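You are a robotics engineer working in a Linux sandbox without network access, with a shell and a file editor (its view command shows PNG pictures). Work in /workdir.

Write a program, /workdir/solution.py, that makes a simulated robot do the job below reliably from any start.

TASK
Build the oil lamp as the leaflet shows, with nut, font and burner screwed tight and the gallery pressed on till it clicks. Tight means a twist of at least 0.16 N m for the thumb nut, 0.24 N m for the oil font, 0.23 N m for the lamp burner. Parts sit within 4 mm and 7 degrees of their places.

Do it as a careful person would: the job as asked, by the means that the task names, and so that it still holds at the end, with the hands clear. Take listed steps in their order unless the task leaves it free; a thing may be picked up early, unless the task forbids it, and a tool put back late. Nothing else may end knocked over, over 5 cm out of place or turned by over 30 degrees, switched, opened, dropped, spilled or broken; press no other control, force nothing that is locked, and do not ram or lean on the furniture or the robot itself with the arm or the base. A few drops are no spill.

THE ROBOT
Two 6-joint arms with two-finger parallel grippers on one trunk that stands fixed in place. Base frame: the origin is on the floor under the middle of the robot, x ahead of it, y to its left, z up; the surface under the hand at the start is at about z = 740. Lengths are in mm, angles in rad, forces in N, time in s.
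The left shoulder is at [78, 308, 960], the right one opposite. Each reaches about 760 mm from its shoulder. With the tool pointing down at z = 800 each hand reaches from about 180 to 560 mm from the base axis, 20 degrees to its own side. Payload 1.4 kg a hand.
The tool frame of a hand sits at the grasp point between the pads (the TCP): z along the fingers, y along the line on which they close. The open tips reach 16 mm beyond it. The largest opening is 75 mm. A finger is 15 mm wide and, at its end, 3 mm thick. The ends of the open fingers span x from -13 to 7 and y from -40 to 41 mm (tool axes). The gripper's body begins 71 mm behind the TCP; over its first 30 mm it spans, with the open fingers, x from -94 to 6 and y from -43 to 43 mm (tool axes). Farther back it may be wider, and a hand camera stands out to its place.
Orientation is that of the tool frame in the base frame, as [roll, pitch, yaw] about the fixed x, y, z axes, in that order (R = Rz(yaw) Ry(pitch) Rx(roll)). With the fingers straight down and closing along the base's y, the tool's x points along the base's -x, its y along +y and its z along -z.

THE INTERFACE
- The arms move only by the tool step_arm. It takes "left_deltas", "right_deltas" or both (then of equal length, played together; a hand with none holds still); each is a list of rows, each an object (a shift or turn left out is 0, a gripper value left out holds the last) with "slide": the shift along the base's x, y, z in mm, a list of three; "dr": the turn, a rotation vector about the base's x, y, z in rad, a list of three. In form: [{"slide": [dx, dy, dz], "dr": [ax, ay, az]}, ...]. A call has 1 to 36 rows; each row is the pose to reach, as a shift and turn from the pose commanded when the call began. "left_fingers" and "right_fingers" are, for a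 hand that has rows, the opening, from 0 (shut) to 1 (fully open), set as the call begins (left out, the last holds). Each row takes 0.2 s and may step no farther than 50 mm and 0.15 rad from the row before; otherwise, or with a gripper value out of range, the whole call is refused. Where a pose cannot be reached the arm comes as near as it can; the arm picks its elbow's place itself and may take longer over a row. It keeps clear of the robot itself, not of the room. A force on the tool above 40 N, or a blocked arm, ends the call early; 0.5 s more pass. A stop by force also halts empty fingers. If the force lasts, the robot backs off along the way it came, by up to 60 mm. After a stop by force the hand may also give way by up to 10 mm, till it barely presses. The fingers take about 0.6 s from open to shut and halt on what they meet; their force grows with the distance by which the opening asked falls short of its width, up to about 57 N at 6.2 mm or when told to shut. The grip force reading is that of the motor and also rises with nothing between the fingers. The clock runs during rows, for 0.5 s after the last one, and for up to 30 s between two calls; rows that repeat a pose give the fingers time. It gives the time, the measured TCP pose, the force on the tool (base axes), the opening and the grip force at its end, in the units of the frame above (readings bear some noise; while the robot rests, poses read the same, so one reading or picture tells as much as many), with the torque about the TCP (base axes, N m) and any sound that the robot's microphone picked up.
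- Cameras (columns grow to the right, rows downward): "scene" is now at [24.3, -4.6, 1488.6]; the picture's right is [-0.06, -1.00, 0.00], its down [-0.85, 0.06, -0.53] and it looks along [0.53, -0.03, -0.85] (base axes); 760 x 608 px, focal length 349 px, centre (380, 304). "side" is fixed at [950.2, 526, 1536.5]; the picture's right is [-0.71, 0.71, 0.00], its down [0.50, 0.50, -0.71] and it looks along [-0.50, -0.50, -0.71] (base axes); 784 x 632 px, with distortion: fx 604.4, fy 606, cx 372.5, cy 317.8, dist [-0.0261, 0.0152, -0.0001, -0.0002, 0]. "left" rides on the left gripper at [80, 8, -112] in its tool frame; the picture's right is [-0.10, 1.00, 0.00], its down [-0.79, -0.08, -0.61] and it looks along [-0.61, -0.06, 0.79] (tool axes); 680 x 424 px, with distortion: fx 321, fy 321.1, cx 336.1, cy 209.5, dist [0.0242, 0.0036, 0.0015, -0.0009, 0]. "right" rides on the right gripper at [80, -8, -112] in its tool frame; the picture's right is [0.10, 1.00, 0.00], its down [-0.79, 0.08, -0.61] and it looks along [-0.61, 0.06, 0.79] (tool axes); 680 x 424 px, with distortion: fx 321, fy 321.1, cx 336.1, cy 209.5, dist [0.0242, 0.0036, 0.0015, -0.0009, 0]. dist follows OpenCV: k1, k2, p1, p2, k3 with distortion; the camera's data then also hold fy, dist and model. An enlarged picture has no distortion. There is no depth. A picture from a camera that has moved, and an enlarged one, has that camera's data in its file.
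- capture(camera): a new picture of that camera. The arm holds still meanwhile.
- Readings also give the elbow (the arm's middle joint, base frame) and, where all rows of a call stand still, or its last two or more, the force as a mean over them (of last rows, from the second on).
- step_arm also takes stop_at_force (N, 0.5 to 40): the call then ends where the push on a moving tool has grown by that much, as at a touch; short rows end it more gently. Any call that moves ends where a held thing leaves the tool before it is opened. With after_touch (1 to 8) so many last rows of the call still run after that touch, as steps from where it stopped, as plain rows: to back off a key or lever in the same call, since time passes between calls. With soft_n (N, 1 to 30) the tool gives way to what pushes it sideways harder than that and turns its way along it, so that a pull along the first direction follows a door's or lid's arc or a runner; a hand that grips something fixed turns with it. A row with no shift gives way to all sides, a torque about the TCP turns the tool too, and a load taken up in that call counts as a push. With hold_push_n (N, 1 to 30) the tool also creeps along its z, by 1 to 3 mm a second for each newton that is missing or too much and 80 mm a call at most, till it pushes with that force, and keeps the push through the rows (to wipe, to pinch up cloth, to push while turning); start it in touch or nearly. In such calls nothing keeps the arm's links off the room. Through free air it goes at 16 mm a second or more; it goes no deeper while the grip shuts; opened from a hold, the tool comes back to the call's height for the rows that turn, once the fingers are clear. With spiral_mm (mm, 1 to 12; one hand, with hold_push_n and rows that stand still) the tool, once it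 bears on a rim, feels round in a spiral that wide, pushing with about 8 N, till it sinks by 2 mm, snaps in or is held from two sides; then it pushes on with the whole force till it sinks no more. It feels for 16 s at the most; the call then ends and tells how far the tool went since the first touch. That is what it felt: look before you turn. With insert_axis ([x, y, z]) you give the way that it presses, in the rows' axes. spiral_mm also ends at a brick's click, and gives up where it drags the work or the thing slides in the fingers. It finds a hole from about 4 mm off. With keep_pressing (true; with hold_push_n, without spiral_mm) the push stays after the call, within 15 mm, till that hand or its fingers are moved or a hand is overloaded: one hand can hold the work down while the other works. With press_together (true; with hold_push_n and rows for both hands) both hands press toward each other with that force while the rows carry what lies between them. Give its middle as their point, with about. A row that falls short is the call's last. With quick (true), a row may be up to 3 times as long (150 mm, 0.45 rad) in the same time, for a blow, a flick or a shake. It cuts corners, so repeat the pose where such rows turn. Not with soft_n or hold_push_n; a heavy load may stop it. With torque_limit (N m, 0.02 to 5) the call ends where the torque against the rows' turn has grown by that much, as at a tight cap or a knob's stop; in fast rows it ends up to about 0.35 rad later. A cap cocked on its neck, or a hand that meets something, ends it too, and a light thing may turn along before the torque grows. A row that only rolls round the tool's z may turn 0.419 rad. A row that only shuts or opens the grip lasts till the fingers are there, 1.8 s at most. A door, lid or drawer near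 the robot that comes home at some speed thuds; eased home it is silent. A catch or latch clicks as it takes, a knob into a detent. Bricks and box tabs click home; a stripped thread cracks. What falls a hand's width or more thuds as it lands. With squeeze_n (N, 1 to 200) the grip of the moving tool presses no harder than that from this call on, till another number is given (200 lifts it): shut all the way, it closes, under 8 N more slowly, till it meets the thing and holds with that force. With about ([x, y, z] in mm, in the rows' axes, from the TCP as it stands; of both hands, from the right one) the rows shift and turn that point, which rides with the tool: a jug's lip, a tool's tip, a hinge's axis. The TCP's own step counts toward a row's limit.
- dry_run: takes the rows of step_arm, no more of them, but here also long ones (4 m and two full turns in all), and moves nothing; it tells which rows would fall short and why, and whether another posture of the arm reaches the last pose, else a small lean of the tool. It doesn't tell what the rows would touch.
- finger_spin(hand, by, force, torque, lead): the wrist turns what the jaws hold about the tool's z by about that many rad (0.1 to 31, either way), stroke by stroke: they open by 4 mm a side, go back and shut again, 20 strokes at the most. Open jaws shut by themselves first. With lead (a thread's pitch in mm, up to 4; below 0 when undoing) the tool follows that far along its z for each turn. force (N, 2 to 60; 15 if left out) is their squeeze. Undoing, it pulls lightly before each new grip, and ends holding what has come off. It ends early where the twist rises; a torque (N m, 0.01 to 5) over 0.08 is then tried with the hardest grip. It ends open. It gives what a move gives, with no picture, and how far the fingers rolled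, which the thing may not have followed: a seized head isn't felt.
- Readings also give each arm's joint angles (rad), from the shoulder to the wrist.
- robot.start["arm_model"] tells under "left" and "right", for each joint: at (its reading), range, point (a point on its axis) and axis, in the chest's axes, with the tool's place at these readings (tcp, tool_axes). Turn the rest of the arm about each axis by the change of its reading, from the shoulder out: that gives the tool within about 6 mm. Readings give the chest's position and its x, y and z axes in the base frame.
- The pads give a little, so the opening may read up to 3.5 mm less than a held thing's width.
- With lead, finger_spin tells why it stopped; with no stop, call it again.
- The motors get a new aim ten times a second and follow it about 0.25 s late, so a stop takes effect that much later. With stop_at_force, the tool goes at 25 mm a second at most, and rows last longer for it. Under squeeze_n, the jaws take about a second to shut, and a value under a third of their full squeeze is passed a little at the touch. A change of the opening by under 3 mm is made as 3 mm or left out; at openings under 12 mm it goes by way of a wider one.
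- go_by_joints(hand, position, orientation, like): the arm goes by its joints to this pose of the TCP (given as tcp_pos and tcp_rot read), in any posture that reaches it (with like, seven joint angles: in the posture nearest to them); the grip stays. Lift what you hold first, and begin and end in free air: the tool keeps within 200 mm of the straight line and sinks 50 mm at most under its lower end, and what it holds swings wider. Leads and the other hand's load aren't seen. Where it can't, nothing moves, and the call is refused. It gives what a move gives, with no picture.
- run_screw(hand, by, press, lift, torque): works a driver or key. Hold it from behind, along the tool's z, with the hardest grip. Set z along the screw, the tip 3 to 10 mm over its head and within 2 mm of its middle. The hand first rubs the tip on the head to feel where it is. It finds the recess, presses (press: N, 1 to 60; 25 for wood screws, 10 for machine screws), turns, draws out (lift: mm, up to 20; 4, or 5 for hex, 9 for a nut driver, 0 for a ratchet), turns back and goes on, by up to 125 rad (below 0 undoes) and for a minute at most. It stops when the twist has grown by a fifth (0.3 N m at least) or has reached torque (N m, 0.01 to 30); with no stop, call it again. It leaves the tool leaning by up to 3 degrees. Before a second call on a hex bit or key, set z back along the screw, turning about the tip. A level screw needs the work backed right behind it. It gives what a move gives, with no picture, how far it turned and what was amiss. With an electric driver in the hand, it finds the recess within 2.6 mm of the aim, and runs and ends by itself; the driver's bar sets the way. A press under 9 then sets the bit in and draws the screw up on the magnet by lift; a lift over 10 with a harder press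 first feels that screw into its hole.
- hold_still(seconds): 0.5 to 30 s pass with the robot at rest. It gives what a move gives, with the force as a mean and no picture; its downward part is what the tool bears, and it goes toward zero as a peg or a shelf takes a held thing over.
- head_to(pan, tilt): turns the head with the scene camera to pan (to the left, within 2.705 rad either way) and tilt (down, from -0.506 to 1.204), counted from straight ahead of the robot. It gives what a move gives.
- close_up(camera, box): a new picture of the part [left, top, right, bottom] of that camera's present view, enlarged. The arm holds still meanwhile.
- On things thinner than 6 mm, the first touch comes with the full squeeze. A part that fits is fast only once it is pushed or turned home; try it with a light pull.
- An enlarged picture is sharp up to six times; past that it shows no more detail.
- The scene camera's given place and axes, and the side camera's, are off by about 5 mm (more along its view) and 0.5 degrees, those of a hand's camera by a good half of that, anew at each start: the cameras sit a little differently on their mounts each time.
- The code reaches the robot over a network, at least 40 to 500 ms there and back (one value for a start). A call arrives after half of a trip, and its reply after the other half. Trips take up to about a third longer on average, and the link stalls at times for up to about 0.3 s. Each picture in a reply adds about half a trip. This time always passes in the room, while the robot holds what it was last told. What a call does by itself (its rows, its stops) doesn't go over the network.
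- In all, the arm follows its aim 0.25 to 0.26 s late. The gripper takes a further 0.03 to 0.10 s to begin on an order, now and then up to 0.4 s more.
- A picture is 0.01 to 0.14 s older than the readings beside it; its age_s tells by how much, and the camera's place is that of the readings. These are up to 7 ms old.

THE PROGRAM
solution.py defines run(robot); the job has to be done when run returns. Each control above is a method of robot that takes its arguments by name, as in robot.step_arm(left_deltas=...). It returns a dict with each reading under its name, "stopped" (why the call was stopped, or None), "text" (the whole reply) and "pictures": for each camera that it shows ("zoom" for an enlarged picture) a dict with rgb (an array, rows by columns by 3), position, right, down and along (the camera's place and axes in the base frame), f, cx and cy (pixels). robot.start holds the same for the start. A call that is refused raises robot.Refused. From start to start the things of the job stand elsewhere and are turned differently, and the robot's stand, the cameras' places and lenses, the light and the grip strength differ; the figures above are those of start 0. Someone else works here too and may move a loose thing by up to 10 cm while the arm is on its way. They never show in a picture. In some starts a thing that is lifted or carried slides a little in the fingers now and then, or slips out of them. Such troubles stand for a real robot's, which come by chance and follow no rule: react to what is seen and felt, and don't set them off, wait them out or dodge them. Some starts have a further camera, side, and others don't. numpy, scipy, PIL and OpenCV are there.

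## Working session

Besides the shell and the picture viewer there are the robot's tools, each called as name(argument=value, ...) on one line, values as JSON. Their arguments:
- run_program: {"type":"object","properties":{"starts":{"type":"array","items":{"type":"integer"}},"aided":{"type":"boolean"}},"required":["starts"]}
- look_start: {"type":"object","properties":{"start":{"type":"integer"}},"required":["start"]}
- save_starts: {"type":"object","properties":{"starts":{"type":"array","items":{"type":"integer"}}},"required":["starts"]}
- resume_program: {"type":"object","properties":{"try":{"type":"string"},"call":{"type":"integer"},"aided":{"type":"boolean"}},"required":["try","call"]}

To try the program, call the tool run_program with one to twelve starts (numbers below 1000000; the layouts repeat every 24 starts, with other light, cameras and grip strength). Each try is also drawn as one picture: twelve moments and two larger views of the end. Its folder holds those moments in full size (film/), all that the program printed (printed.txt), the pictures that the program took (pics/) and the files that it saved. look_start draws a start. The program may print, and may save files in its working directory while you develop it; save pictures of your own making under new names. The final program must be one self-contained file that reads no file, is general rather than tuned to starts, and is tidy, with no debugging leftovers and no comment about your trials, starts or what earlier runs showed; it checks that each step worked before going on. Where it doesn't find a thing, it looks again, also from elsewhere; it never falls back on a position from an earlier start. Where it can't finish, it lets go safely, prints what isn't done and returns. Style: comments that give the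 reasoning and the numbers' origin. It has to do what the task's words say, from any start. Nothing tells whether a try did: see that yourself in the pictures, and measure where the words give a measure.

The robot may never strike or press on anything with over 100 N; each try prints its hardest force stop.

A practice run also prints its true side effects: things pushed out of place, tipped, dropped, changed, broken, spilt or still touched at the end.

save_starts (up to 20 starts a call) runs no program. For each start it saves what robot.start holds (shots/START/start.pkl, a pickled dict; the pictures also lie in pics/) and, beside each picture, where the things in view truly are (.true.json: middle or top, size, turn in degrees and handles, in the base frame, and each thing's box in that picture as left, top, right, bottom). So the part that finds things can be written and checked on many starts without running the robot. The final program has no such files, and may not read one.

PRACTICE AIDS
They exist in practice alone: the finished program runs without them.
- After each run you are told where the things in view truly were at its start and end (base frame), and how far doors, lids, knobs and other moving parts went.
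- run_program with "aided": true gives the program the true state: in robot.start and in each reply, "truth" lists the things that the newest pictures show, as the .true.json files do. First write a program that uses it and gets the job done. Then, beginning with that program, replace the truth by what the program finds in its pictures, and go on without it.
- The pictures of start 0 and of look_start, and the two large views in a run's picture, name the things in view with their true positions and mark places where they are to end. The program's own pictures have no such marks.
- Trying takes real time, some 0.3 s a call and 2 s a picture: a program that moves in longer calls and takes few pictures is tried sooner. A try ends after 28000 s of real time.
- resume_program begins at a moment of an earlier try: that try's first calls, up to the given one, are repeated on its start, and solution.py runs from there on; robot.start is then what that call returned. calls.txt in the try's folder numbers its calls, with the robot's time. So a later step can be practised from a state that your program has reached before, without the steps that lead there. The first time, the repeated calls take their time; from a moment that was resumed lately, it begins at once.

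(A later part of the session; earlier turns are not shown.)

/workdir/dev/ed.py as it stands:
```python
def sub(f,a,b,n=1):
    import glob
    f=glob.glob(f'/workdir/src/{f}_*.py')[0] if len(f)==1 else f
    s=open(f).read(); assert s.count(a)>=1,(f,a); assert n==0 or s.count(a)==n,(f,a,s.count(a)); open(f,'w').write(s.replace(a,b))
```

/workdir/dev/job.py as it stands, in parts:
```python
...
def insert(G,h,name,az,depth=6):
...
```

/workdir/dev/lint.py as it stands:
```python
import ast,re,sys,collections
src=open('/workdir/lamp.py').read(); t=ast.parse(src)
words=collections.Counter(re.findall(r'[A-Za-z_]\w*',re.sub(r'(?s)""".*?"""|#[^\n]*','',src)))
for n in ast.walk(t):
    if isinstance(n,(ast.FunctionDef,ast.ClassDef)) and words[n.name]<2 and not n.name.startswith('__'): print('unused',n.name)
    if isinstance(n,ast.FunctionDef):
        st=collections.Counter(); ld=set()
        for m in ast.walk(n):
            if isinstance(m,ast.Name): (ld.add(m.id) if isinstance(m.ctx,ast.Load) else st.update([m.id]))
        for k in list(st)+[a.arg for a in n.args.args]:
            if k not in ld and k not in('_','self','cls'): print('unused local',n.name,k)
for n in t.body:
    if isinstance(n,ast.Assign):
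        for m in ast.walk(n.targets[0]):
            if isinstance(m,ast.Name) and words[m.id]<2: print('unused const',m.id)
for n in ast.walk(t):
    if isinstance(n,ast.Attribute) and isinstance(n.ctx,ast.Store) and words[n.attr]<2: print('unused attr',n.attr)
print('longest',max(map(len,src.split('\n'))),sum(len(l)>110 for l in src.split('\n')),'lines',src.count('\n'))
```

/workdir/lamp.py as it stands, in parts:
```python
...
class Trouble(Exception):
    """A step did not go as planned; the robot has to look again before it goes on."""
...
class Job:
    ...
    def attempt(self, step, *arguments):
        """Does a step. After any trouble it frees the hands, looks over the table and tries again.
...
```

View /workdir/runs/043_start1046/film.png

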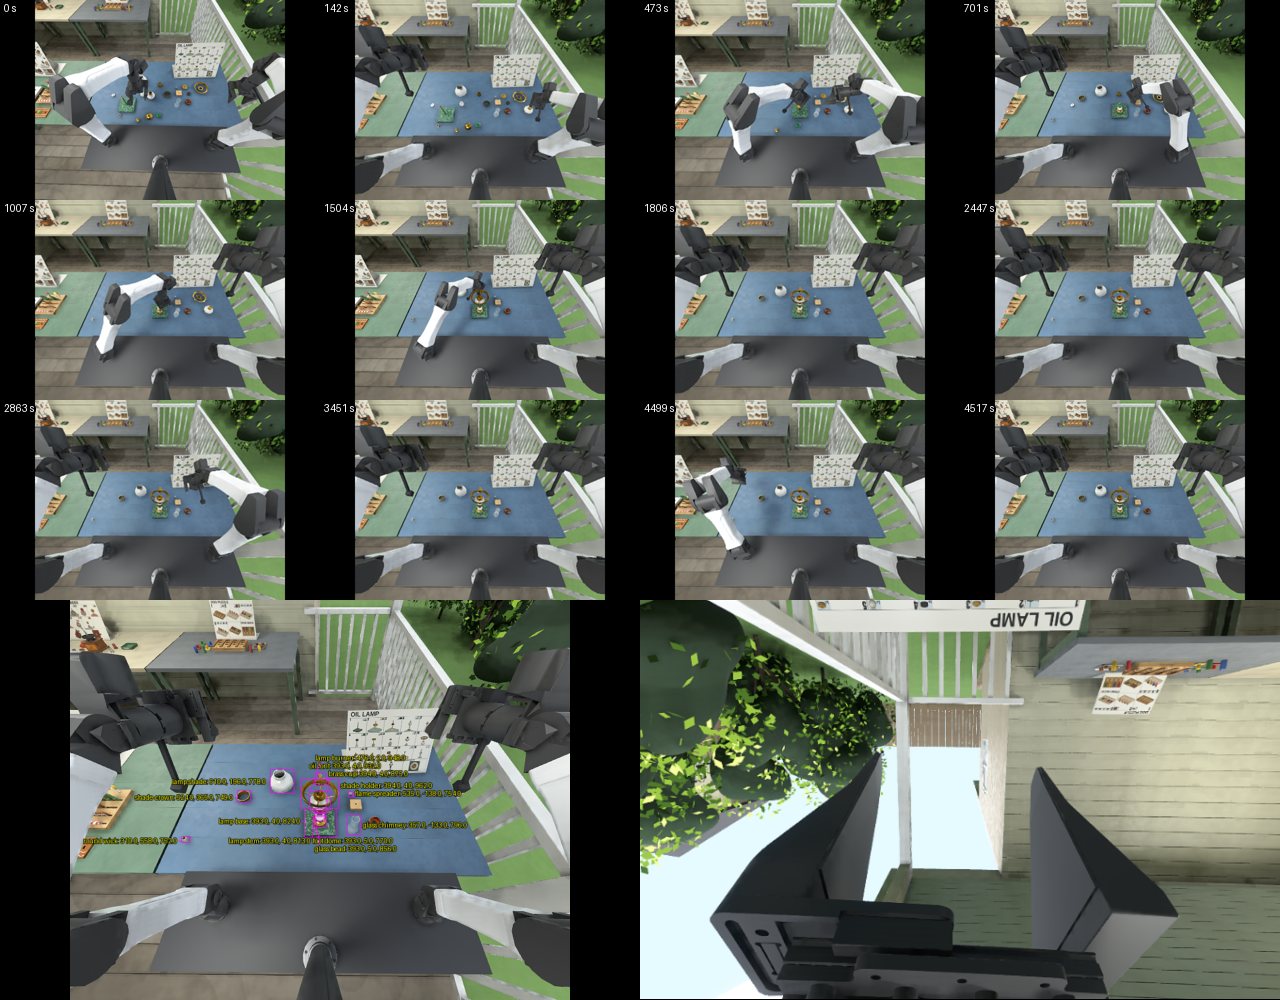

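View /workdir/runs/043_start1049/film.png

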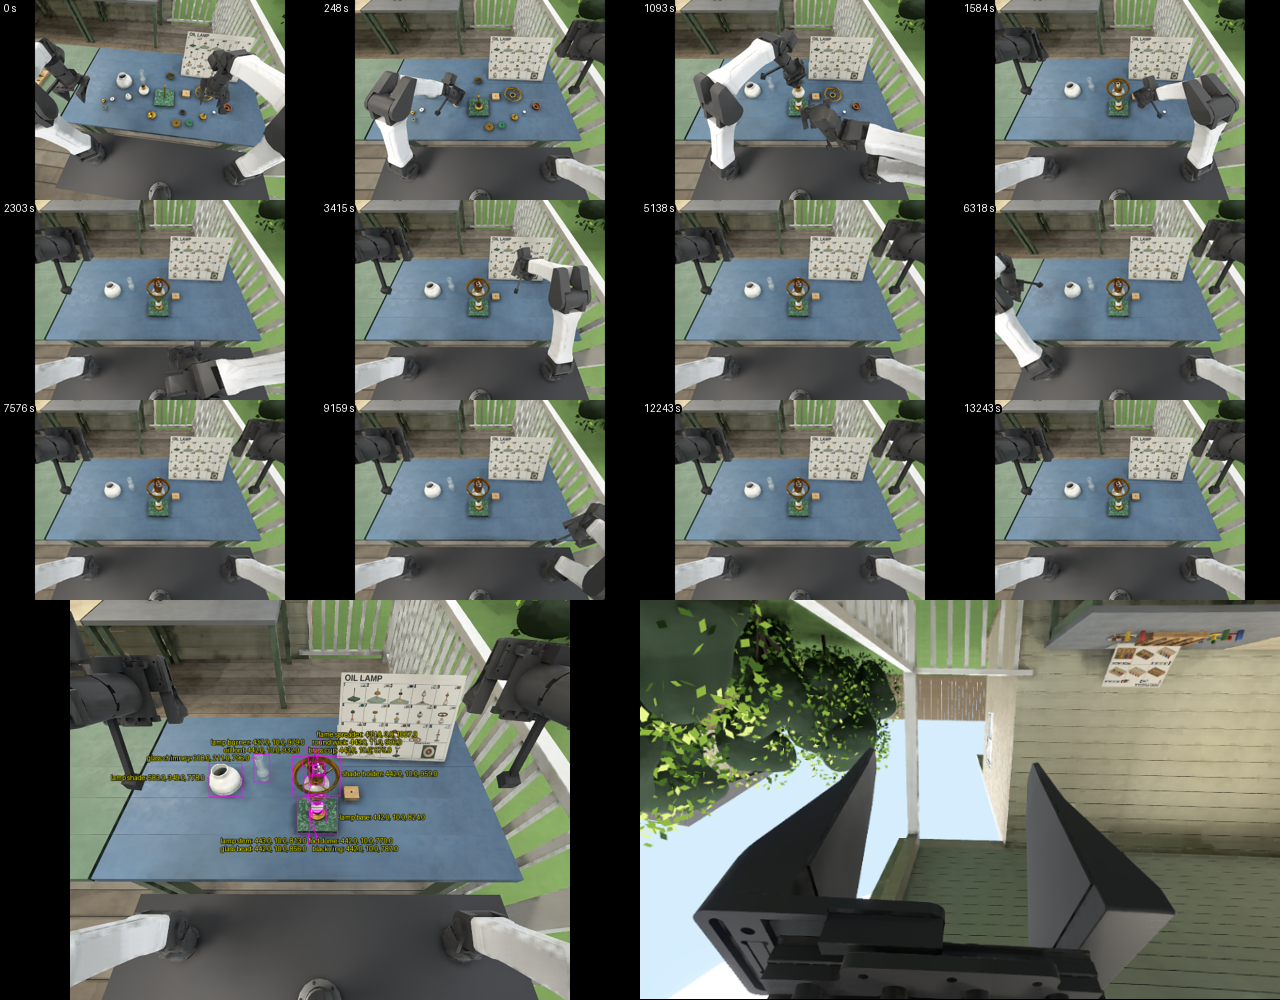

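```bash
cd /workdir; sed -n 1000,1056p runs/043_start1046/log.txt | cut -c1-230; echo; for d in runs/0[34]*; do n=$(grep -c "not to be found" $d/printed.txt 2>/dev/null); if [ "$n" != "0" ] && [ -n "$n" ]; then echo "$d $n $(grep -h 'not to be found' $d/printed.txt | sed 's/.*the \(.*\) is not to be found.*/\1/' | uniq -c | tr '\n' ' ') -> $(grep -h 'built\|Not done' $d/printed.txt | cut -c1-50)"; fi; done
```

```text
 776  1128   mv l 3 add/screw/turn/follow/send/call F [ 4.8 -4.7  6.2] Mz 0.14 w 25.8 51.5
 777  1130   mv l 3 add/screw/turn/follow/send/call F [ 3.2 -4.4  5.6] Mz 0.1 w 25.8 51.4
 778  1131   mv l 3 add/screw/turn/follow/send/call F [ 5.2 -4.4  6.7] Mz 0.06 w 25.8 50.4
 779  1132   mv l 3 add/screw/turn/follow/send/call F [-1.8  1.7  2.6] Mz 0.07 w 25.8 50.6
 780  1133   mv l 3 add/screw/turn/follow/send/call F [-0.5  0.9  3.1] Mz 0.08 w 25.8 50.3
 781  1135   mv l 3 add/screw/turn/follow/send/call F [ 2.4 -3.2  4.6] Mz 0.06 w 25.8 51.3
 781  1135 TURN nut False [ 1  8  6  7  3  7 12 14 10  6  7  8  6] med 0.09 3.89 z 145.0 yaw -1 true [883.0, 895.0] 31.0 base [393.0, 4.0, 824.0] 92.0 0
 782  1136   mv l 2 add/screw/release/follow/send/call F [-2.5  1.7  0. ] Mz -0.06 w 25.8 51.0
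 783  1137   mv l 3 add/screw/release/fingers/follow/send/call F [-1.3  1.2 -1. ] Mz -0.01 w 42.6 0.0
 784  1138   mv l 1 add/screw/glide/follow/send/call F [-1.5  2.1 -1.7] Mz 0.01 w 42.6 0.0
 785  1144   mv l 30 add/screw/follow/send/call F [ 4.8 -3.5  0.5] Mz -0.04 w 42.6 0.0
 786  1144 LOOK#786 left add/screw/check/look shade:0.97 burne:0.72 crown:0.83 base:0.84 dome:0.68 black:0.87 stem:0.98 bead:0.89 cup:0.96 nut:0.76 | max move (0.5, 'nut')
 787  1146   mv l 1 add/screw/glide/follow/send/call F [ 9.  -6.1  1.4] Mz -0.01 w 42.6 0.1
 788  1147   mv l 1 add/screw/grasp/settle/glide/follow/send/call F [ 2.6 -1.  -0.2] Mz -0.01 w 42.6 0.1
 788  1147   settled 1 [-0.2 -0.1 -0. ] bias [ 0.7 -1.1  4.3 -5.1  2.1  0.2]
 789  1148   mv l 3 add/screw/grasp/fingers/follow/send/call F [-1.5  1.4 -0.9] Mz -0.02 w 26.2 51.4
 790  1149   mv l 3 add/screw/turn/follow/send/call F [ 4.6 -4.4  5.3] Mz 0.12 w 26.2 50.9
 791  1151   mv l 3 add/screw/turn/follow/send/call F [ 1.9 -2.4  3.2] Mz 0.11 w 26.2 51.5
 792  1152   mv l 3 add/screw/turn/follow/send/call F [-3.   1.9  1.2] Mz 0.1 w 26.2 50.8
 793  1153   mv l 3 add/screw/turn/follow/send/call F [ 4.4 -3.1  1.7] Mz -0.08 w 25.8 50.7 stops so far: 1, the hardest at 40 N stopped in row 3 (left hand): the force on the tool passed its limit at 40 N (the readings are from a
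 794  1154 !!!! Trouble: the left arm stopped: stopped in row 3 (left hand): the force on the tool passed its limit at 40 N (the readings are from after the stop); the commanded pose is now the measured one. @ add/screw/turn/follo
 795  1156   mv l 2 free_hands/release/follow/send/call F [ 1.1 -0.7  0.9] Mz -0.01 w 25.8 50.6 stops so far: 1, the hardest at 40 N
 796  1157   mv l 3 free_hands/release/fingers/follow/send/call F [ 0.6 -0.8 -0.5] Mz -0.01 w 42.9 0.0 stops so far: 1, the hardest at 40 N
 797  1158   mv l 4 free_hands/back_off/glide/follow/send/call F [-5.   3.5 -2.9] Mz -0.03 w 42.9 0.0 stops so far: 1, the hardest at 40 N
 798  1161   mv l 11 survey/park/travel/sweep/follow/send/call F [ 5.6 -2.8  5.2] Mz 0.13 w 42.9 0.0 stops so far: 1, the hardest at 40 N
 806  1161 LOOK#799 scene survey holde:0.89 galle:0.83 font:0.94 | max move (0.2, 'gallery')
 806  1161 LOOK#800 scene survey holde:0.88 block:0.95 burne:0.72 galle:0.82 chimn:0.78 sprea:0.77 font:0.94 base:0.87 dome:0.89 black:0.91 stem:0.93 bead:0.79 cup:0.96 nut:0.84 | max move (0.3, 'chimney')
 806  1161 LOOK#801 scene survey shade:0.97 burne:0.73 crown:0.95 base:0.83 dome:0.87 black:0.91 stem:0.93 bead:0.72 cup:0.97 nut:0.86 | max move (0.5, 'shade')
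 806  1161 LOOK#802 scene survey crown:0.96 wick:0.94 | max move (0.1, 'wick')
 806  1161 LOOK#803 scene survey leafl:1.00 holde:0.89 | max move (0.0, 'leaflet')
 806  1161 LOOK#804 scene survey leafl:0.97 holde:0.88 block:1.00 burne:0.73 sprea:0.82 base:0.75 cup:1.00 nut:0.96 | max move (0.1, 'spreader')
 806  1161 LOOK#805 scene survey shade:0.91 burne:0.73 crown:0.95 base:0.89 cup:1.00 nut:0.92 | max move (0.3, 'shade')
 806  1161 LOOK#806 scene survey shade:0.92 crown:0.94 | max move (0.1, 'shade')
 806  1161 LOOK#799 scene survey/seek/find  | max move 
 806  1161 LOOK#800 scene survey/seek/find  | max move 
 806  1161 LOOK#801 scene survey/seek/find  | max move 
 806  1161 LOOK#802 scene survey/seek/find  | max move 
 806  1161 LOOK#803 scene survey/seek/find  | max move 
 806  1161 LOOK#804 scene survey/seek/find  | max move 
 806  1161 LOOK#805 scene survey/seek/find  | max move 
 806  1161 LOOK#806 scene survey/seek/find  | max move 
 807  1172   mv r 25 add/screw/travel/sweep/follow/send/call F [-6.8 -5.5 -2.6] Mz -0.07 w 44.1 0.0 stops so far: 1, the hardest at 40 N
 808  1172 LOOK#808 right add/screw/check/look chimn:0.90 wick:0.00 base:0.86 dome:0.73 stem:0.90 bead:0.93 cup:0.97 nut:0.86 | max move (1.0, 'stem')
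 809  1172 LOOK#809 scene add/screw/check/close_look/look wick:0.97 | max move (0.1, 'wick')
 810  1174   mv r 2 add/screw/glide/follow/send/call F [2.1 2.3 0.8] Mz -0.04 w 44.1 0.1 stops so far: 1, the hardest at 40 N
 811  1174   mv r 1 add/screw/grasp/settle/glide/follow/send/call F [-4.2 -3.5 -0.3] Mz 0.04 w 44.1 0.0 stops so far: 1, the hardest at 40 N
 812  1175   mv r 1 add/screw/grasp/settle/glide/follow/send/call F [-4.5 -3.1 -1.3] Mz 0.03 w 44.1 0.1 stops so far: 1, the hardest at 40 N
 813  1176   mv r 1 add/screw/grasp/settle/glide/follow/send/call F [1.8 3.2 1. ] Mz 0.02 w 44.1 0.0 stops so far: 1, the hardest at 40 N
 813  1176   settled 3 [-0.4  0.7  0.2] bias [ 1.3  2.7  0.1 -3.6  1.8 -5. ]
 814  1177   mv r 3 add/screw/grasp/fingers/follow/send/call F [ 0.5 -0.2 -0.4] Mz 0.03 w 25.8 50.7 stops so far: 1, the hardest at 40 N
 815  1179   mv r 3 add/screw/turn/follow/send/call F [-4.3 -5.2  1.6] Mz 0.29 w 25.8 51.1 stops so far: 1, the hardest at 40 N
 816  1180   mv r 1 add/screw/turn/follow/send/call F [6.3 6.2 6.5] Mz 0.2 w 25.8 50.7 stops so far: 1, the hardest at 40 N
 817  1181   mv r 3 add/screw/turn/follow/send/call F [-0.1 -0.3  3.1] Mz 0.57 w 25.8 50.8 stops so far: 1, the hardest at 40 N
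 817  1181 TURN nut True [29 20 57] med 0.09 0.63 z 144.5 yaw -37 true [883.0, 895.0] -63.0 base [393.0, 4.0, 824.0] 92.0 0
 818  1182   mv r 2 add/screw/release/follow/send/call F [5.7 7.7 1.9] Mz -0.02 w 25.8 50.9 stops so far: 1, the hardest at 40 N
 819  1183   mv r 3 add/screw/release/fingers/follow/send/call F [-0.1  0.7 -0.7] Mz 0.01 w 42.9 0.1 stops so far: 1, the hardest at 40 N
 820  1185   mv r 4 add/screw/back_off/glide/follow/send/call F [-8.5 -8.7 -4.8] Mz 0.02 w 42.9 0.1 stops so far: 1, the hardest at 40 N

runs/030_start1015 5       5 brass ring  -> Not done: brass ring, bead, cup, nut, font, holder
runs/031_start1041 7       7 gallery  -> Not done: gallery, spreader, chimney, shade, crown
runs/043_start1046 6       6 burner  -> Not done: burner, wick, gallery, spreader, chimney
runs/043_start1047 6       6 spreader  -> Not done: spreader, chimney, shade, crown.
runs/043_start1048 7       7 bead  -> Not done: bead, cup, nut, font, holder, burner, wi
runs/043_start1049 7       7 spreader  -> Not done: spreader, chimney, shade, crown.
```

```bash
cd /workdir; cat src/a_job.py
```

```text
# ---------------------------------------------------------------------------- the job

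PITCH = 1.25        # mm a turn, measured on the nut
SEATED = 0.12       # N m over the running friction, which wavers by 0.08: the part has met its seat
SLIPPING = 10       # steps of 0.1 rad on the seat; the twist grows by 0.025 to 0.14 N m in each


class Job:
    def __init__(self, robot):
        self.rig = Rig(robot)
        self.world = self.rig.world
        self.scout, self.planner = Scout(self.rig), Planner(self.rig)
        self.done = []
        self.felt = []      # the torques that were read while the latest part was turned

    # ------------------------------------------------------------------------ taking and leaving

    def take(self, name, goal_for, depth=0):
        """Grips a part so that it can be put at its goal, and gives the hand. Where that can't be
        done at once, it first moves what is in the way, or sets the part down more handily."""
        world, planner = self.world, self.planner
        for _ in range(5):
            if name not in world.local:
                raise Trouble(f'the {name} is not to be found')
            plan = planner.plan(name, goal_for)
            if plan is None and PARTS[name].reversible and tilt_of(world.pose(name)) > 1:
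                world.turn_over(name)
                plan = planner.plan(name, goal_for)
            if plan is not None:
                planner.failed_picks.append(world.pose(name) @ plan.hold)
                self.pick(name, plan)
                planner.failed_picks.pop()
                return plan.hand
            blocker = planner.blocker(name, goal_for) if depth < 3 else None
            if blocker is None and goal_for != planner.on_lamp:
                break
            self.move_aside(blocker or name, depth + 1)
        raise Trouble(f'no hand can get at the {name}')

    def fetch(self, name, goal_for, depth=0):
        """Takes a part and lifts it clear, from the table or off the lamp."""
        hand = self.take(name, goal_for, depth)
        self.lift(hand)
        self.scout.check_hold(hand)
        return hand

    def lift(self, hand):
        """Raises a held part clear of what it may lie on: the table, the plate or the lamp."""
        world, name = self.world, self.rig.held(hand)
        lowest = apply(world.on_lamp(name), PARTS[name].skin[:, :3])[:, 2].min()
        out = norm(apply(world.on_lamp(name), PARTS[name].middle)[:2])
        rise = world.lamp_top() + OVER - lowest
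        if out > PARTS['base'].radius:
            rise = LIFT - lowest
        elif out > 30:
            rise = min(rise, LIFT)
        if rise > 0:
            tools = up(np.linspace(rise, 0, 6)) @ world.pose(hand)
            self.rig.glide(hand, tools[in_range(self.rig.space(hand).readings(tools)).argmax()], pace=8)

    def move_aside(self, name, depth=0):
        self.set_down(self.fetch(name, self.planner.on_table, depth), self.planner.on_table)

    def pick(self, name, plan):
        rig, world, hand, grip = self.rig, self.world, plan.hand, plan.grip

        def aim(height):
            return up(height) @ world.pose(name) @ plan.hold

        rig.park(OTHER[hand])
        rig.travel(hand, rig.reading_for(hand, aim(plan.rise)), grip.opening)
        world.jostle(name, 4)
        self.scout.check(hand, name)
        rig.settle(hand, aim(plan.rise), grip.point, 3, tries=2)
        rig.glide(hand, aim(12))
        world.jostle(name, 1)
        self.scout.check(hand, name, close=True)
        self.grasp(hand, name, grip, aim(0))
        # Shutting centres the part between the pads.
        tool, T = world.pose(hand), world.pose(name)
        aside = (apply(T @ plan.hold, grip.point) - tool[:3, 3]) @ tool[:3, 1]
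        world.put(name, shift(-aside * tool[:3, 1]) @ T, hand, tilt=0.04, turn=0.03)

    def grasp(self, hand, name, grip, tool):
        self.rig.settle(hand, tool, grip.point, 0.9)
        self.rig.fingers(hand, 0, PARTS[name].squeeze)
        if self.rig.reply[hand + '_grasp_force'] < 0.7 * min(PARTS[name].squeeze, 30):      # still shutting
            self.rig.call('hold_still', seconds=1)
        # The pads give, so the opening reads up to 3.5 mm less than the width.
        if not -5 < self.world.width[hand] - grip.width < 3:
            raise Trouble(f'the fingers did not close on the {name}')

    def release(self, hand):
        """Takes the arm's push off before the fingers open, so that it doesn't spring."""
        self.rig.follow(hand, [self.world.q[hand]] * 2)
        self.rig.fingers(hand, self.world.width[hand] + 17)

    def holding_at(self, hand, T):
        """The tool's pose that brings the held part to T."""
        return T @ despun(inv(self.world.local[self.rig.held(hand)]))

    def set_down(self, hand, goal_for, blind=False):
        rig, world, name = self.rig, self.world, self.rig.held(hand)
        part, T = PARTS[name], self.planner.place_for(hand, goal_for)
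        if name == 'base':
            rig.hop(hand, self.holding_at(hand, T), LIFT)
        else:
            rig.travel(hand, rig.reading_for(hand, self.holding_at(hand, up(LIFT) @ T)))
            if not blind:
                self.scout.check(hand)
                self.scout.check_hold(hand)
            rig.settle(hand, self.holding_at(hand, up(6) @ T), world.local[name][:3, 3], 2, tries=3)
            rig.glide(hand, self.holding_at(hand, up(-1.5) @ T), pace=2)
        upright = tilt_of(T) < 0.01
        now = level(world.pose(name)) if upright else world.pose(name)
        world.put(name, part.lying(now[:3, :3], apply(now, part.mass_centre)[:2]))
        self.release(hand)
        world.jostle(name, 2.5)
        rig.back_off(hand)
        if upright and not blind and name != 'base':        # the base may turn as it lands
            self.scout.check(hand, name)
        else:
            self.scout.doubted.add(name)
            self.scout.survey()

    # ------------------------------------------------------------------------ putting on

    def watch(self, hand, height, tool):
        """Has the idle hand look at a height of the lamp, clear of the other's way to a pose."""
        self.rig.travel(OTHER[hand], self.planner.watch_postures(OTHER[hand], self.world.on_axis(height), tool), 75)
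        self.world.jostle('base', 1.5)
        self.scout.check(OTHER[hand])

    def look_twice(self, hand, name, height):
        """Views a height of the lamp with both hands' cameras. The part must show in one, and so
        must the lamp; if the close pictures hold only its faint glass, then in a wide one."""
        def shown(camera, *where):
            return {key for key, share in self.rig.look(camera, *where).items() if share > SEEN}

        where = self.world.on_axis(height), 45 + 0.8 * PARTS[name].radius
        close = shown(OTHER[hand], *where) | shown(hand, *where)
        lamp = {'base', *self.world.borne_by('base')} - {name}
        if name not in close or not (lamp & close or lamp & shown(OTHER[hand])):
            raise Trouble(f'the {name} and the lamp are not where they should be')

    def bring_near(self, hand, tool):
        """Carries a part low over the table up to the lamp, so that it can't fall far on the way."""
        rig, world, name = self.rig, self.world, self.rig.held(hand)
        way = (world.middle(name) - world.on_axis(0)) * [1, 1, 0]
        beside = PARTS['base'].radius + PARTS[name].radius + 30
        if norm(way) > beside + 60:
            foot = (tool @ world.local[name])[2, 3] - TABLE
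            space = rig.space(hand)
            postures = space.readings(shift(beside * unit(way)) @ up(np.array([40, 70, 110]) - foot) @ tool)
            free = in_range(postures) & (space.clearance(postures, rig.balls(hand), 20) >= 20)
            if free.any():
                rig.travel(hand, postures[free.argmax()])

    def centre(self, name):
        """How far off the lamp's axis a part has to go on. The shade has 2 mm of play in the holder,
        more than the crown has in the shade's neck, so the crown follows the neck."""
        if name != 'crown':
            return np.zeros(3)
        return apply(self.world.local['shade'], [0, 0, PARTS['shade'].height]) * [1, 1, 0]

    def put_on(self, hand, name):
        rig, world, part = self.rig, self.world, PARTS[name]
        goal = inv(world.pose('base')) @ self.planner.place_for(hand, self.planner.on_lamp)
        top, lowest = world.lamp_top(), goal[2, 3]

        def target(height, turn):
            return world.pose('base') @ shift(self.centre(name)) @ up(height) @ spin(turn)

        def at(height):
            return self.holding_at(hand, target(height, yaw_of(goal)))

        def line_up(height, within):
            self.look_twice(hand, name, height + 5)
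            rig.settle(hand, at(height), world.local[name][:3, 3], within)

        self.bring_near(hand, at(top))
        self.scout.check('scene')
        rig.travel(hand, rig.reading_for(hand, at(top + OVER)))
        self.watch(hand, part.mouth, at(lowest))
        self.scout.check_hold(hand)
        if top > part.mouth + 5:        # it has to pass over what stands in the middle
            line_up(top + 4, 1.5)
        else:
            self.look_twice(hand, name, top + 10)
        rig.glide(hand, at(part.mouth + 5), pace=8)
        # The arm is soft, so 6 mm down is only a light touch if the part has missed.
        for _ in range(6):
            line_up(part.mouth + 2, 0.6)
            rig.glide(hand, at(part.mouth - 6), pace=2)
            world.loosen(name, tilt=0.02, side=0.5, axial=1.5)
            world.jostle('base', 0.5)
            self.look_twice(hand, name, part.mouth)
            place = world.on_lamp(name)[:3, 3] - self.centre(name)
            if place[2] < part.mouth - 2 and norm(place[:2]) < 2.5 + 0.03 * part.radius:
                break
            rig.glide(hand, up(part.mouth + 5 - place[2]) @ world.pose(hand), pace=4)
            world.loosen(name, tilt=0.02, side=0.5, axial=1)
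        else:
            raise Trouble(f'the {name} does not go on')
        self.lower(hand, name, at, lowest)
        world.put(name, target(part.rest, yaw_of(world.on_lamp(name))), 'base',
                  tilt=0.02, turn=0.05, side=0.5, axial=2.5)
        if part.twist:      # a first stroke catches the thread, so that it stands fast
            self.felt = []
            self.turn(hand, name, 1.55)
        self.release(hand)
        rig.back_off(hand)
        self.inspect(hand, name)

    def lower(self, hand, name, at, lowest):
        """Leads a part down in short legs. Where it catches, as on the end of the rod's thread,
        it is wiggled under a light push, more widely each time."""
        rig, world = self.rig, self.world
        angles = np.linspace(0, np.pi, 19)[1:]
        petals = np.sin(3 * angles)[:, None] * rz(angles)[..., 0]
        height, width = world.on_lamp(name)[2, 3], 2
        while height > lowest + 4 and width < 6:
            goal = max(height - 20, lowest - 3)
            rig.glide(hand, at(goal), pace=5)
            height = world.on_lamp(name)[2, 3]
            if height > goal + 7:
                rig.follow(hand, [rig.reading_for(hand, tool) for tool in shift(width * petals) @ at(height - 3)])
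                width += 1
        rig.glide(hand, at(lowest - 3), pace=2)

    def inspect(self, hand, name):
        """Sees from the side where a part that has been let go is on the lamp."""
        rig, world, part = self.rig, self.world, PARTS[name]
        world.jostle('base', 1)
        view = rig.picture(OTHER[hand], world.middle(name), 70 + 0.5 * part.radius)
        shares = [world.observe(view), self.scout.close_look(hand, name)]
        if max(share.get(name, 0) for share in shares) < SEEN:
            height = (part.seat + world.lamp_top()) / 2
            self.watch(hand, height, world.pose(hand))
            if not self.scout.find_on_lamp(name, rig.picture(OTHER[hand], world.on_axis(height), 120)):
                raise Trouble(f'the {name} is not on the lamp')
        # Glass shows its height poorly, and nothing can lie below its seat.
        world.local[name] = up(max(0, part.seat - 2 - world.local[name][2, 3])) @ world.local[name]

    def sits(self, name, height):
        """The task allows 4 mm and 7 degrees; sight is good to about 1 mm and 1.5 degrees."""
        if self.world.parent.get(name) != 'base':
            return False
        # The chimney's height shows poorly, but if it isn't home it stands 14 mm up on the rim.
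        T, slack = shift(-self.centre(name)) @ self.world.on_lamp(name), 8 if PARTS[name].glass else 3
        return T[2, 3] < height + slack and norm(T[:2, 3]) < 3 and tilt_of(T) < 5.5 * DEG

    # ------------------------------------------------------------------------ screwing and pressing

    def twist(self):
        """The latest torque less the friction of joints and thread. That shows in the first 30
        readings, or 9 rad, as the shortest thread runs free for 19."""
        return self.felt[-1] - np.median(self.felt[:30]) if self.felt else 0

    def turn(self, hand, name, most=4.0):
        """Turns the gripped part clockwise as far as the hand has room, and tells if it got tight.
        Two readings must be 40 % over the twist that is asked, or one by 0.25 N m, three times the
        friction's waver; if the fingers slip, the mean of five must reach it. A push of 4 N catches
        the thread and keeps the base from turning."""
        rig, world, part = self.rig, self.world, PARTS[name]
        lamp, space = world.pose('base'), rig.space(hand, [name])
        start = inv(lamp) @ world.pose(hand)
        angles = np.arange(0.1, most, 0.1)
        tools = lamp @ up(-PITCH * angles / (2 * np.pi)) @ spin(-angles) @ start
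        free = space.room(np.array([tools, up(25) @ tools]), hand_balls(world, hand, world.width[hand] + 8)) > 0
        free[:2] = True     # it starts from where it is, however narrow that looks
        path = np.array([world.reading_for(hand, tool) for tool in tools])
        smooth = np.abs(np.diff(path, axis=0, prepend=[world.q[hand]])).max(1) < 0.3
        path = list(path[np.cumprod(free & smooth & in_range(path, 0)) > 0])
        twists, tight = [], False
        while path and len(twists) < SLIPPING and not tight:
            rows = 1 if self.twist() > SEATED else 3
            rig.follow(hand, path[:rows], 4, part.grips[0].point)
            path = path[rows:]
            self.felt.append(rig.reply[hand + '_ft_torque'][2])
            twists = [*twists, self.twist()] if self.twist() > SEATED else []
            tight = (len(twists) > 1 and min(twists[-2:]) > 1.4 * part.twist or self.twist() > part.twist + 0.25
                     or len(twists) == SLIPPING and np.mean(twists[-5:]) > part.twist)
        angle = (azimuth_of(start) - azimuth_of(inv(lamp) @ world.pose(hand)) + 0.5) % (2 * np.pi) - 0.5
        sunk = np.clip(world.local[name][2, 3] - part.seat, 0, PITCH * max(angle, 0) / (2 * np.pi))
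        world.put(name, world.pose(name) @ up(-sunk) @ spin(-angle), 'base', tilt=0.005, turn=0.12, side=0.3, axial=0.7)
        return tight

    def screw(self, name):
        """Runs a part down stroke by stroke till it is tight."""
        rig, world, part = self.rig, self.world, PARTS[name]
        grip = part.grips[0]
        hand, tilt, azimuths = self.planner.strokes(name)
        clear = 17 if part.trim else 3      # the open fingers have to pass over the burner's knob

        def aim(azimuth, height=0):
            return up(height) @ grip.tool(world.pose(name), azimuth, tilt)

        def start():
            return azimuths[np.argmax(trim_gaps(part, inv(world.pose(name)) @ aim(azimuths), grip.width) > 5)]

        rig.park(OTHER[hand])
        rig.travel(hand, rig.reading_for(hand, aim(start(), 25)), grip.opening)
        for _ in range(30):
            world.jostle('base', 1.5)
            self.scout.check(hand, name)
            azimuth = start()
            rig.glide(hand, aim(azimuth, clear))
            self.grasp(hand, name, grip, aim(azimuth))
            tight = self.turn(hand, name)
            self.release(hand)
            if tight or len(self.felt) > 300:       # that is 80 rad, and the longest thread takes 35
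                break
            now = azimuths.mean() + wrap(azimuth_of(world.pose(hand)) - azimuths.mean())
            rig.glide(hand, aim(now, clear))
            arc = np.linspace(now, start(), int(abs(start() - now) / 0.13) + 2)[1:]
            rig.follow(hand, [rig.reading_for(hand, tool) for tool in aim(arc, clear)])
        if not tight:
            raise Trouble(f'the {name} does not get tight')
        rig.back_off(hand)
        self.watch(hand, part.seat, world.pose(hand))
        world.loosen(name, axial=2)
        self.inspect(hand, name)
        if not self.sits(name, part.seat):
            raise Trouble(f'the {name} jams short of its seat')

    def press(self, name):
        """Presses the gallery home with both fingertips on its floor, either side of the wick.
        A grip on its wall would slide before it clicks."""
        rig, world = self.rig, self.world
        azimuths, tilts = grid(SPINS, np.array([25, 30, 35, 40]) * DEG).T
        R = lean(azimuths, tilts)
        # The tips are set so far ahead that the leaning fingers are midway between the walls.
        holds = pose(R, [0, 0, 8] + rz(azimuths)[..., 0] * (tilts[:, None] - 0.6) * 17 - R @ TIPS)
        merits = {hand: rig.space(hand, [OTHER[hand], name, 'wick', 'burner'])
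                  .merit(world.pose(name) @ holds, hand_balls(world, hand, 23), (0, 34)) - 15 * tilts
                  + self.planner.whim(len(holds)) / 3 for hand in SIDE}
        hand = max(SIDE, key=lambda hand: merits[hand].max())

        def at(height):
            return world.pose(name) @ up(height) @ holds[merits[hand].argmax()]

        rig.park(OTHER[hand])
        rig.travel(hand, rig.reading_for(hand, at(34)), 23)
        self.watch(hand, PARTS[name].mouth, at(0))
        self.look_twice(hand, name, PARTS[name].mouth)
        rig.settle(hand, at(20), TIPS, 0.8)
        rig.glide(hand, at(-3), pace=4)
        touching, force = world.q[hand], 0
        while force < 32 and not rig.clicked:       # the shoulder's motor gives no more
            rig.follow(hand, [touching] * 4, push=force + np.arange(1, 5))
            force += 4
        rig.follow(hand, [touching] * 8, push=np.linspace(force, 0, 8))
        rig.glide(hand, at(32), pace=8)
        self.inspect(hand, name)
        if not rig.clicked:
            raise Trouble(f'the {name} does not click')

    # ------------------------------------------------------------------------ step by step

    def prepare(self):
        """Learns the arms' errors, and looks once more for what is missing."""
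        for hand in SIDE:
            if hand not in self.rig.calibrated:
                self.scout.calibrate(hand)
                self.rig.calibrated.add(hand)
        if self.scout.lost():
            self.scout.survey()
        if 'base' not in self.world.local:
            raise Trouble('the base is not to be found')

    def site_base(self):
        """Clears the way for the base, and brings it to where both arms can work on the lamp."""
        planner = self.planner
        planner.choose_site()
        for name in planner.in_the_way(planner.lane):
            if PARTS[name].seat:
                self.move_aside(name)
        if norm(planner.lane[1] - planner.lane[0]) > 1:
            self.set_down(self.take('base', planner.on_site), planner.on_site)
        planner.lane = np.array([self.world.pose('base')[:2, 3]] * 2)

    def add(self, name):
        part = PARTS[name]
        if not self.sits(name, part.rest):
            self.rig.clicked = False
            self.scout.check('scene')
            self.put_on(self.fetch(name, self.planner.on_lamp), name)
            if not self.sits(name, part.rest):
                raise Trouble(f'the {name} does not sit right')
            if name == 'nut' and self.sits(name, part.seat):        # the other way up, it slides over the thread
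                self.world.turn_over(name)
                raise Trouble('the nut is upside down')
        if part.twist:
            self.screw(name)
        if name == 'gallery' and not self.rig.clicked:
            self.press(name)

    def free_hands(self):
        """Sets down what the hands hold, and draws them clear."""
        rig = self.rig
        for hand in SIDE:
            if rig.held(hand) == 'base':
                self.set_down(hand, self.planner.on_site, blind=True)
            elif rig.held(hand):
                self.lift(hand)
                try:
                    self.set_down(hand, self.planner.on_table, blind=True)
                except Trouble:
                    if not rig.held(hand):
                        raise
                    self.set_down(hand, self.planner.right_below, blind=True)
            elif not rig.parked(hand):
                self.release(hand)
                rig.back_off(hand)

    def attempt(self, step, *arguments):
        """Does a step. After any trouble it frees the hands, looks over the table and tries again.
        It is a trouble too if a step asks for a thing that is lost, or finds no fit to choose from."""
        self.planner.failed_picks = []
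        for self.planner.failures in range(8):
            try:
                if self.planner.failures and self.rig.table:
                    self.free_hands()
                    self.scout.survey()
                step(*arguments)
                return True
            except (Trouble, LookupError, ValueError, cv2.error) as trouble:
                print(f'Trouble: {trouble}.')
        return False

    def build(self):
        if self.attempt(self.prepare) and self.attempt(self.site_base):
            for name in ORDER:
                if not self.attempt(self.add, name):
                    break
                self.done.append(name)
                print(f'The {name} is on.')

    def finish(self):
        """Draws the hands clear, and sees with the head that the uppermost parts are still there."""
        rig, world = self.rig, self.world
        self.free_hands()
        for hand in SIDE:
            rig.park(hand)
        if self.done:
            world.jostle('base', 2)
            shares = rig.look('scene', world.on_axis(world.lamp_top() / 2), 170)
            self.done[-3:] = [name for name in self.done[-3:] if shares.get(name, 1) > 0.2]


def run(robot):
    job = Job(robot)
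    if job.attempt(job.scout.begin):
        job.build()
        job.attempt(job.finish)
    left = [name for name in ORDER if name not in job.done]
    print('Not done: ' + ', '.join(left) + '.' if left else 'The lamp is built.')
```

```bash
cd /workdir; grep -n -A3 "^class Trouble" src/*.py; grep -n "not to be found" src/*.py; cat dev/ed.py; cat build.sh; sed -n '/def survey/,/def examine/p' src/8_scout.py | head -150
```

```text
src/1_geometry.py:31:class Trouble(Exception):
src/1_geometry.py-32-    """A step did not go as planned; the robot has to look again before it goes on."""
src/1_geometry.py-33-
src/1_geometry.py-34-
src/a_job.py:24:                raise Trouble(f'the {name} is not to be found')
src/a_job.py:370:            raise Trouble('the base is not to be found')
def sub(f,a,b,n=1):
    import glob
    f=glob.glob(f'/workdir/src/{f}_*.py')[0] if len(f)==1 else f
    s=open(f).read(); assert s.count(a)>=1,(f,a); assert n==0 or s.count(a)==n,(f,a,s.count(a)); open(f,'w').write(s.replace(a,b))
#!/bin/bash
cd /workdir; cat $(LC_ALL=C ls src/[0-9a-z]_*.py) > lamp.py
    def survey(self):
        """Checks all that is on the table, and looks for what is gone: with the head, then on
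        the lamp, then with the hands from other sides."""
        rig, world = self.rig, self.world
        for hand in SIDE:
            rig.park(hand)
        tiles = self.tiles()
        loose = [name for name in world.borne_by(None) if name != 'leaflet']
        for name in loose:
            world.jostle(name, 2)
        results = [world.observe(tile) for tile in tiles]
        for name in loose:
            share = max([shares[name] for shares in results if name in shares], default=1)
            if share < (0.7 if name == 'base' else SEEN):       # the plate's marbling has edges everywhere
                self.doubted.add(name)
        for name in self.doubted - {'base'}:
            world.lose(name)
        if 'base' in self.doubted and 'base' in world.local:
            self.find_lamp(tiles)
        self.doubted.clear()
        self.barren = []
        self.seek(tiles, list(PARTS))
        for name in self.lost():
            self.hunt(name)

    def seek(self, views, names, **where):
        """Examines the likeliest places of lost things in some pictures, then the next likeliest."""
        for _ in range(3):
            wanted = [name for name in self.lost() if name in names]
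            found = find(self.world, self.rig.table, views, wanted, fallen=True, barren=self.barren, **where)
            if all([not PARTS[name].seat or self.examine(name, self.world.middle(name)) for name in found]):
                break

    def find_lamp(self, tiles):
        """Finds the base anew, and takes along what is on it."""
        world = self.world
        before, stack = world.pose('base'), {name: world.local[name] for name in world.borne_by('base')}
        for name in [*stack, 'base']:
            world.forget(name)
        now = world.pose('base') if find(world, self.rig.table, tiles, ['base'], least=0.35) else before
        quarters = round((yaw_of(before) - yaw_of(now)) / (np.pi / 2))
        world.put('base', now @ spin(quarters * np.pi / 2), turn=0.03, side=3)
        for name, T in stack.items():
            world.put(name, world.pose('base') @ T, 'base', turn=0.1, side=0.5, axial=1)

    def view_from(self, hand, point, distances, elevations, dislike=lambda sights: 0):
        """Brings a hand's camera to see a point past the known things, if it can. dislike weighs
        the directions from the point to the camera."""
        rig, world = self.rig, self.world
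        rig.park(OTHER[hand])
        postures, choices = rig.space(hand).viewpoints(point, distances, elevations, 30)
        if len(postures):
            eyes = (forward(hand, postures) @ world.mount[hand])[:, :3, 3] - point
            screens = [piece for name in world.local
                       for piece in placed(PARTS[name].pieces, shift(-point) @ world.pose(name))]
            cost = (0.1 * norm(postures - world.q[hand]) + 0.2 * np.abs(choices[:, 3])
                    - 2 * unhidden(eyes, screens) + dislike(unit(eyes)))
            rig.travel(hand, postures[np.argsort(cost)], 75)
        return len(postures) > 0

    def peer(self, point, radius, elevations, dislike=lambda sights: 0):
        """A Search in a close picture of a point, taken by the nearer hand."""
        rig = self.rig
        for hand in sorted(SIDE, key=lambda hand: distance(hand, point)):
            if self.view_from(hand, point, [260, 330, 400], elevations, dislike):
                rig.look(hand)
                return Search(self.world, rig.table, rig.picture(hand, point, radius))
        return Search(self.world, rig.table, rig.picture('scene', point, radius))

    def examine(self, name, point):
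```

```bash
cd /workdir/dev; python3 - <<'E'
from ed import sub
sub('1','''    """A step did not go as planned; the robot has to look again before it goes on."""
''','''    """A step did not go as planned; the robot has to look again before it goes on."""


class Missing(Trouble):
    """A part that is needed has not been found."""
''')
sub('a',"raise Trouble(f'the {name} is not to be found')","raise Missing(f'the {name} is not to be found')")
sub('a',"raise Trouble('the base is not to be found')","raise Missing('the base is not to be found')")
sub('a','''or finds no fit to choose from."""
        self.planner.failed_picks = []
''','''or finds no fit to choose from.
        A part that is missing for the third time has left the table or lodged out of sight."""
        self.planner.failed_picks, misses = [], 0
''')
sub('a','''                print(f'Trouble: {trouble}.')
''','''                print(f'Trouble: {trouble}.')
                misses += isinstance(trouble, Missing)
                if misses == 3:
                    break
''')
E
cd ..; ./build.sh; diff lamp.py dev/lamp_043.py; python3 dev/lint.py; python3 - <<'E'
import sys; sys.path.insert(0,'/workdir')
import lamp, types
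# unit check of attempt(): three misses stop it, other troubles go on to eight
J=lamp.Job.__new__(lamp.Job); J.planner=types.SimpleNamespace(); J.rig=types.SimpleNamespace(table=None)
for exc in (lamp.Missing, lamp.Trouble):
    n=[0]
    def step():
        n[0]+=1; raise exc('x')
    import io,contextlib
    with contextlib.redirect_stdout(io.StringIO()): r=J.attempt(step)
    print(exc.__name__,r,n)
print(J.attempt(lambda:None))
E
cp lamp.py solution.py; cp lamp.py dev/lamp_044.py; md5sum solution.py; pgrep -fa python | head
```

```text
35,38d34
< class Missing(Trouble):
<     """A part that is needed has not been found."""
< 
< 
2224c2220
<                 raise Missing(f'the {name} is not to be found')
---
>                 raise Trouble(f'the {name} is not to be found')
2570c2566
<             raise Missing('the base is not to be found')
---
>             raise Trouble('the base is not to be found')
2619,2621c2615,2616
<         It is a trouble too if a step asks for a thing that is lost, or finds no fit to choose from.
<         A part that is missing for the third time has left the table or lodged out of sight."""
<         self.planner.failed_picks, misses = [], 0
---
>         It is a trouble too if a step asks for a thing that is lost, or finds no fit to choose from."""
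>         self.planner.failed_picks = []
2631,2633d2625
<                 misses += isinstance(trouble, Missing)
<                 if misses == 3:
<                     break
unused local edges eye
unused local on_lamp hand
unused local on_site hand
unused local on_site name
unused local right_below hand
longest 120 33 lines 2662
Missing False [3]
Trouble False [8]
True
032ca51b6d331af51e8045b054ea38e5  solution.py
```

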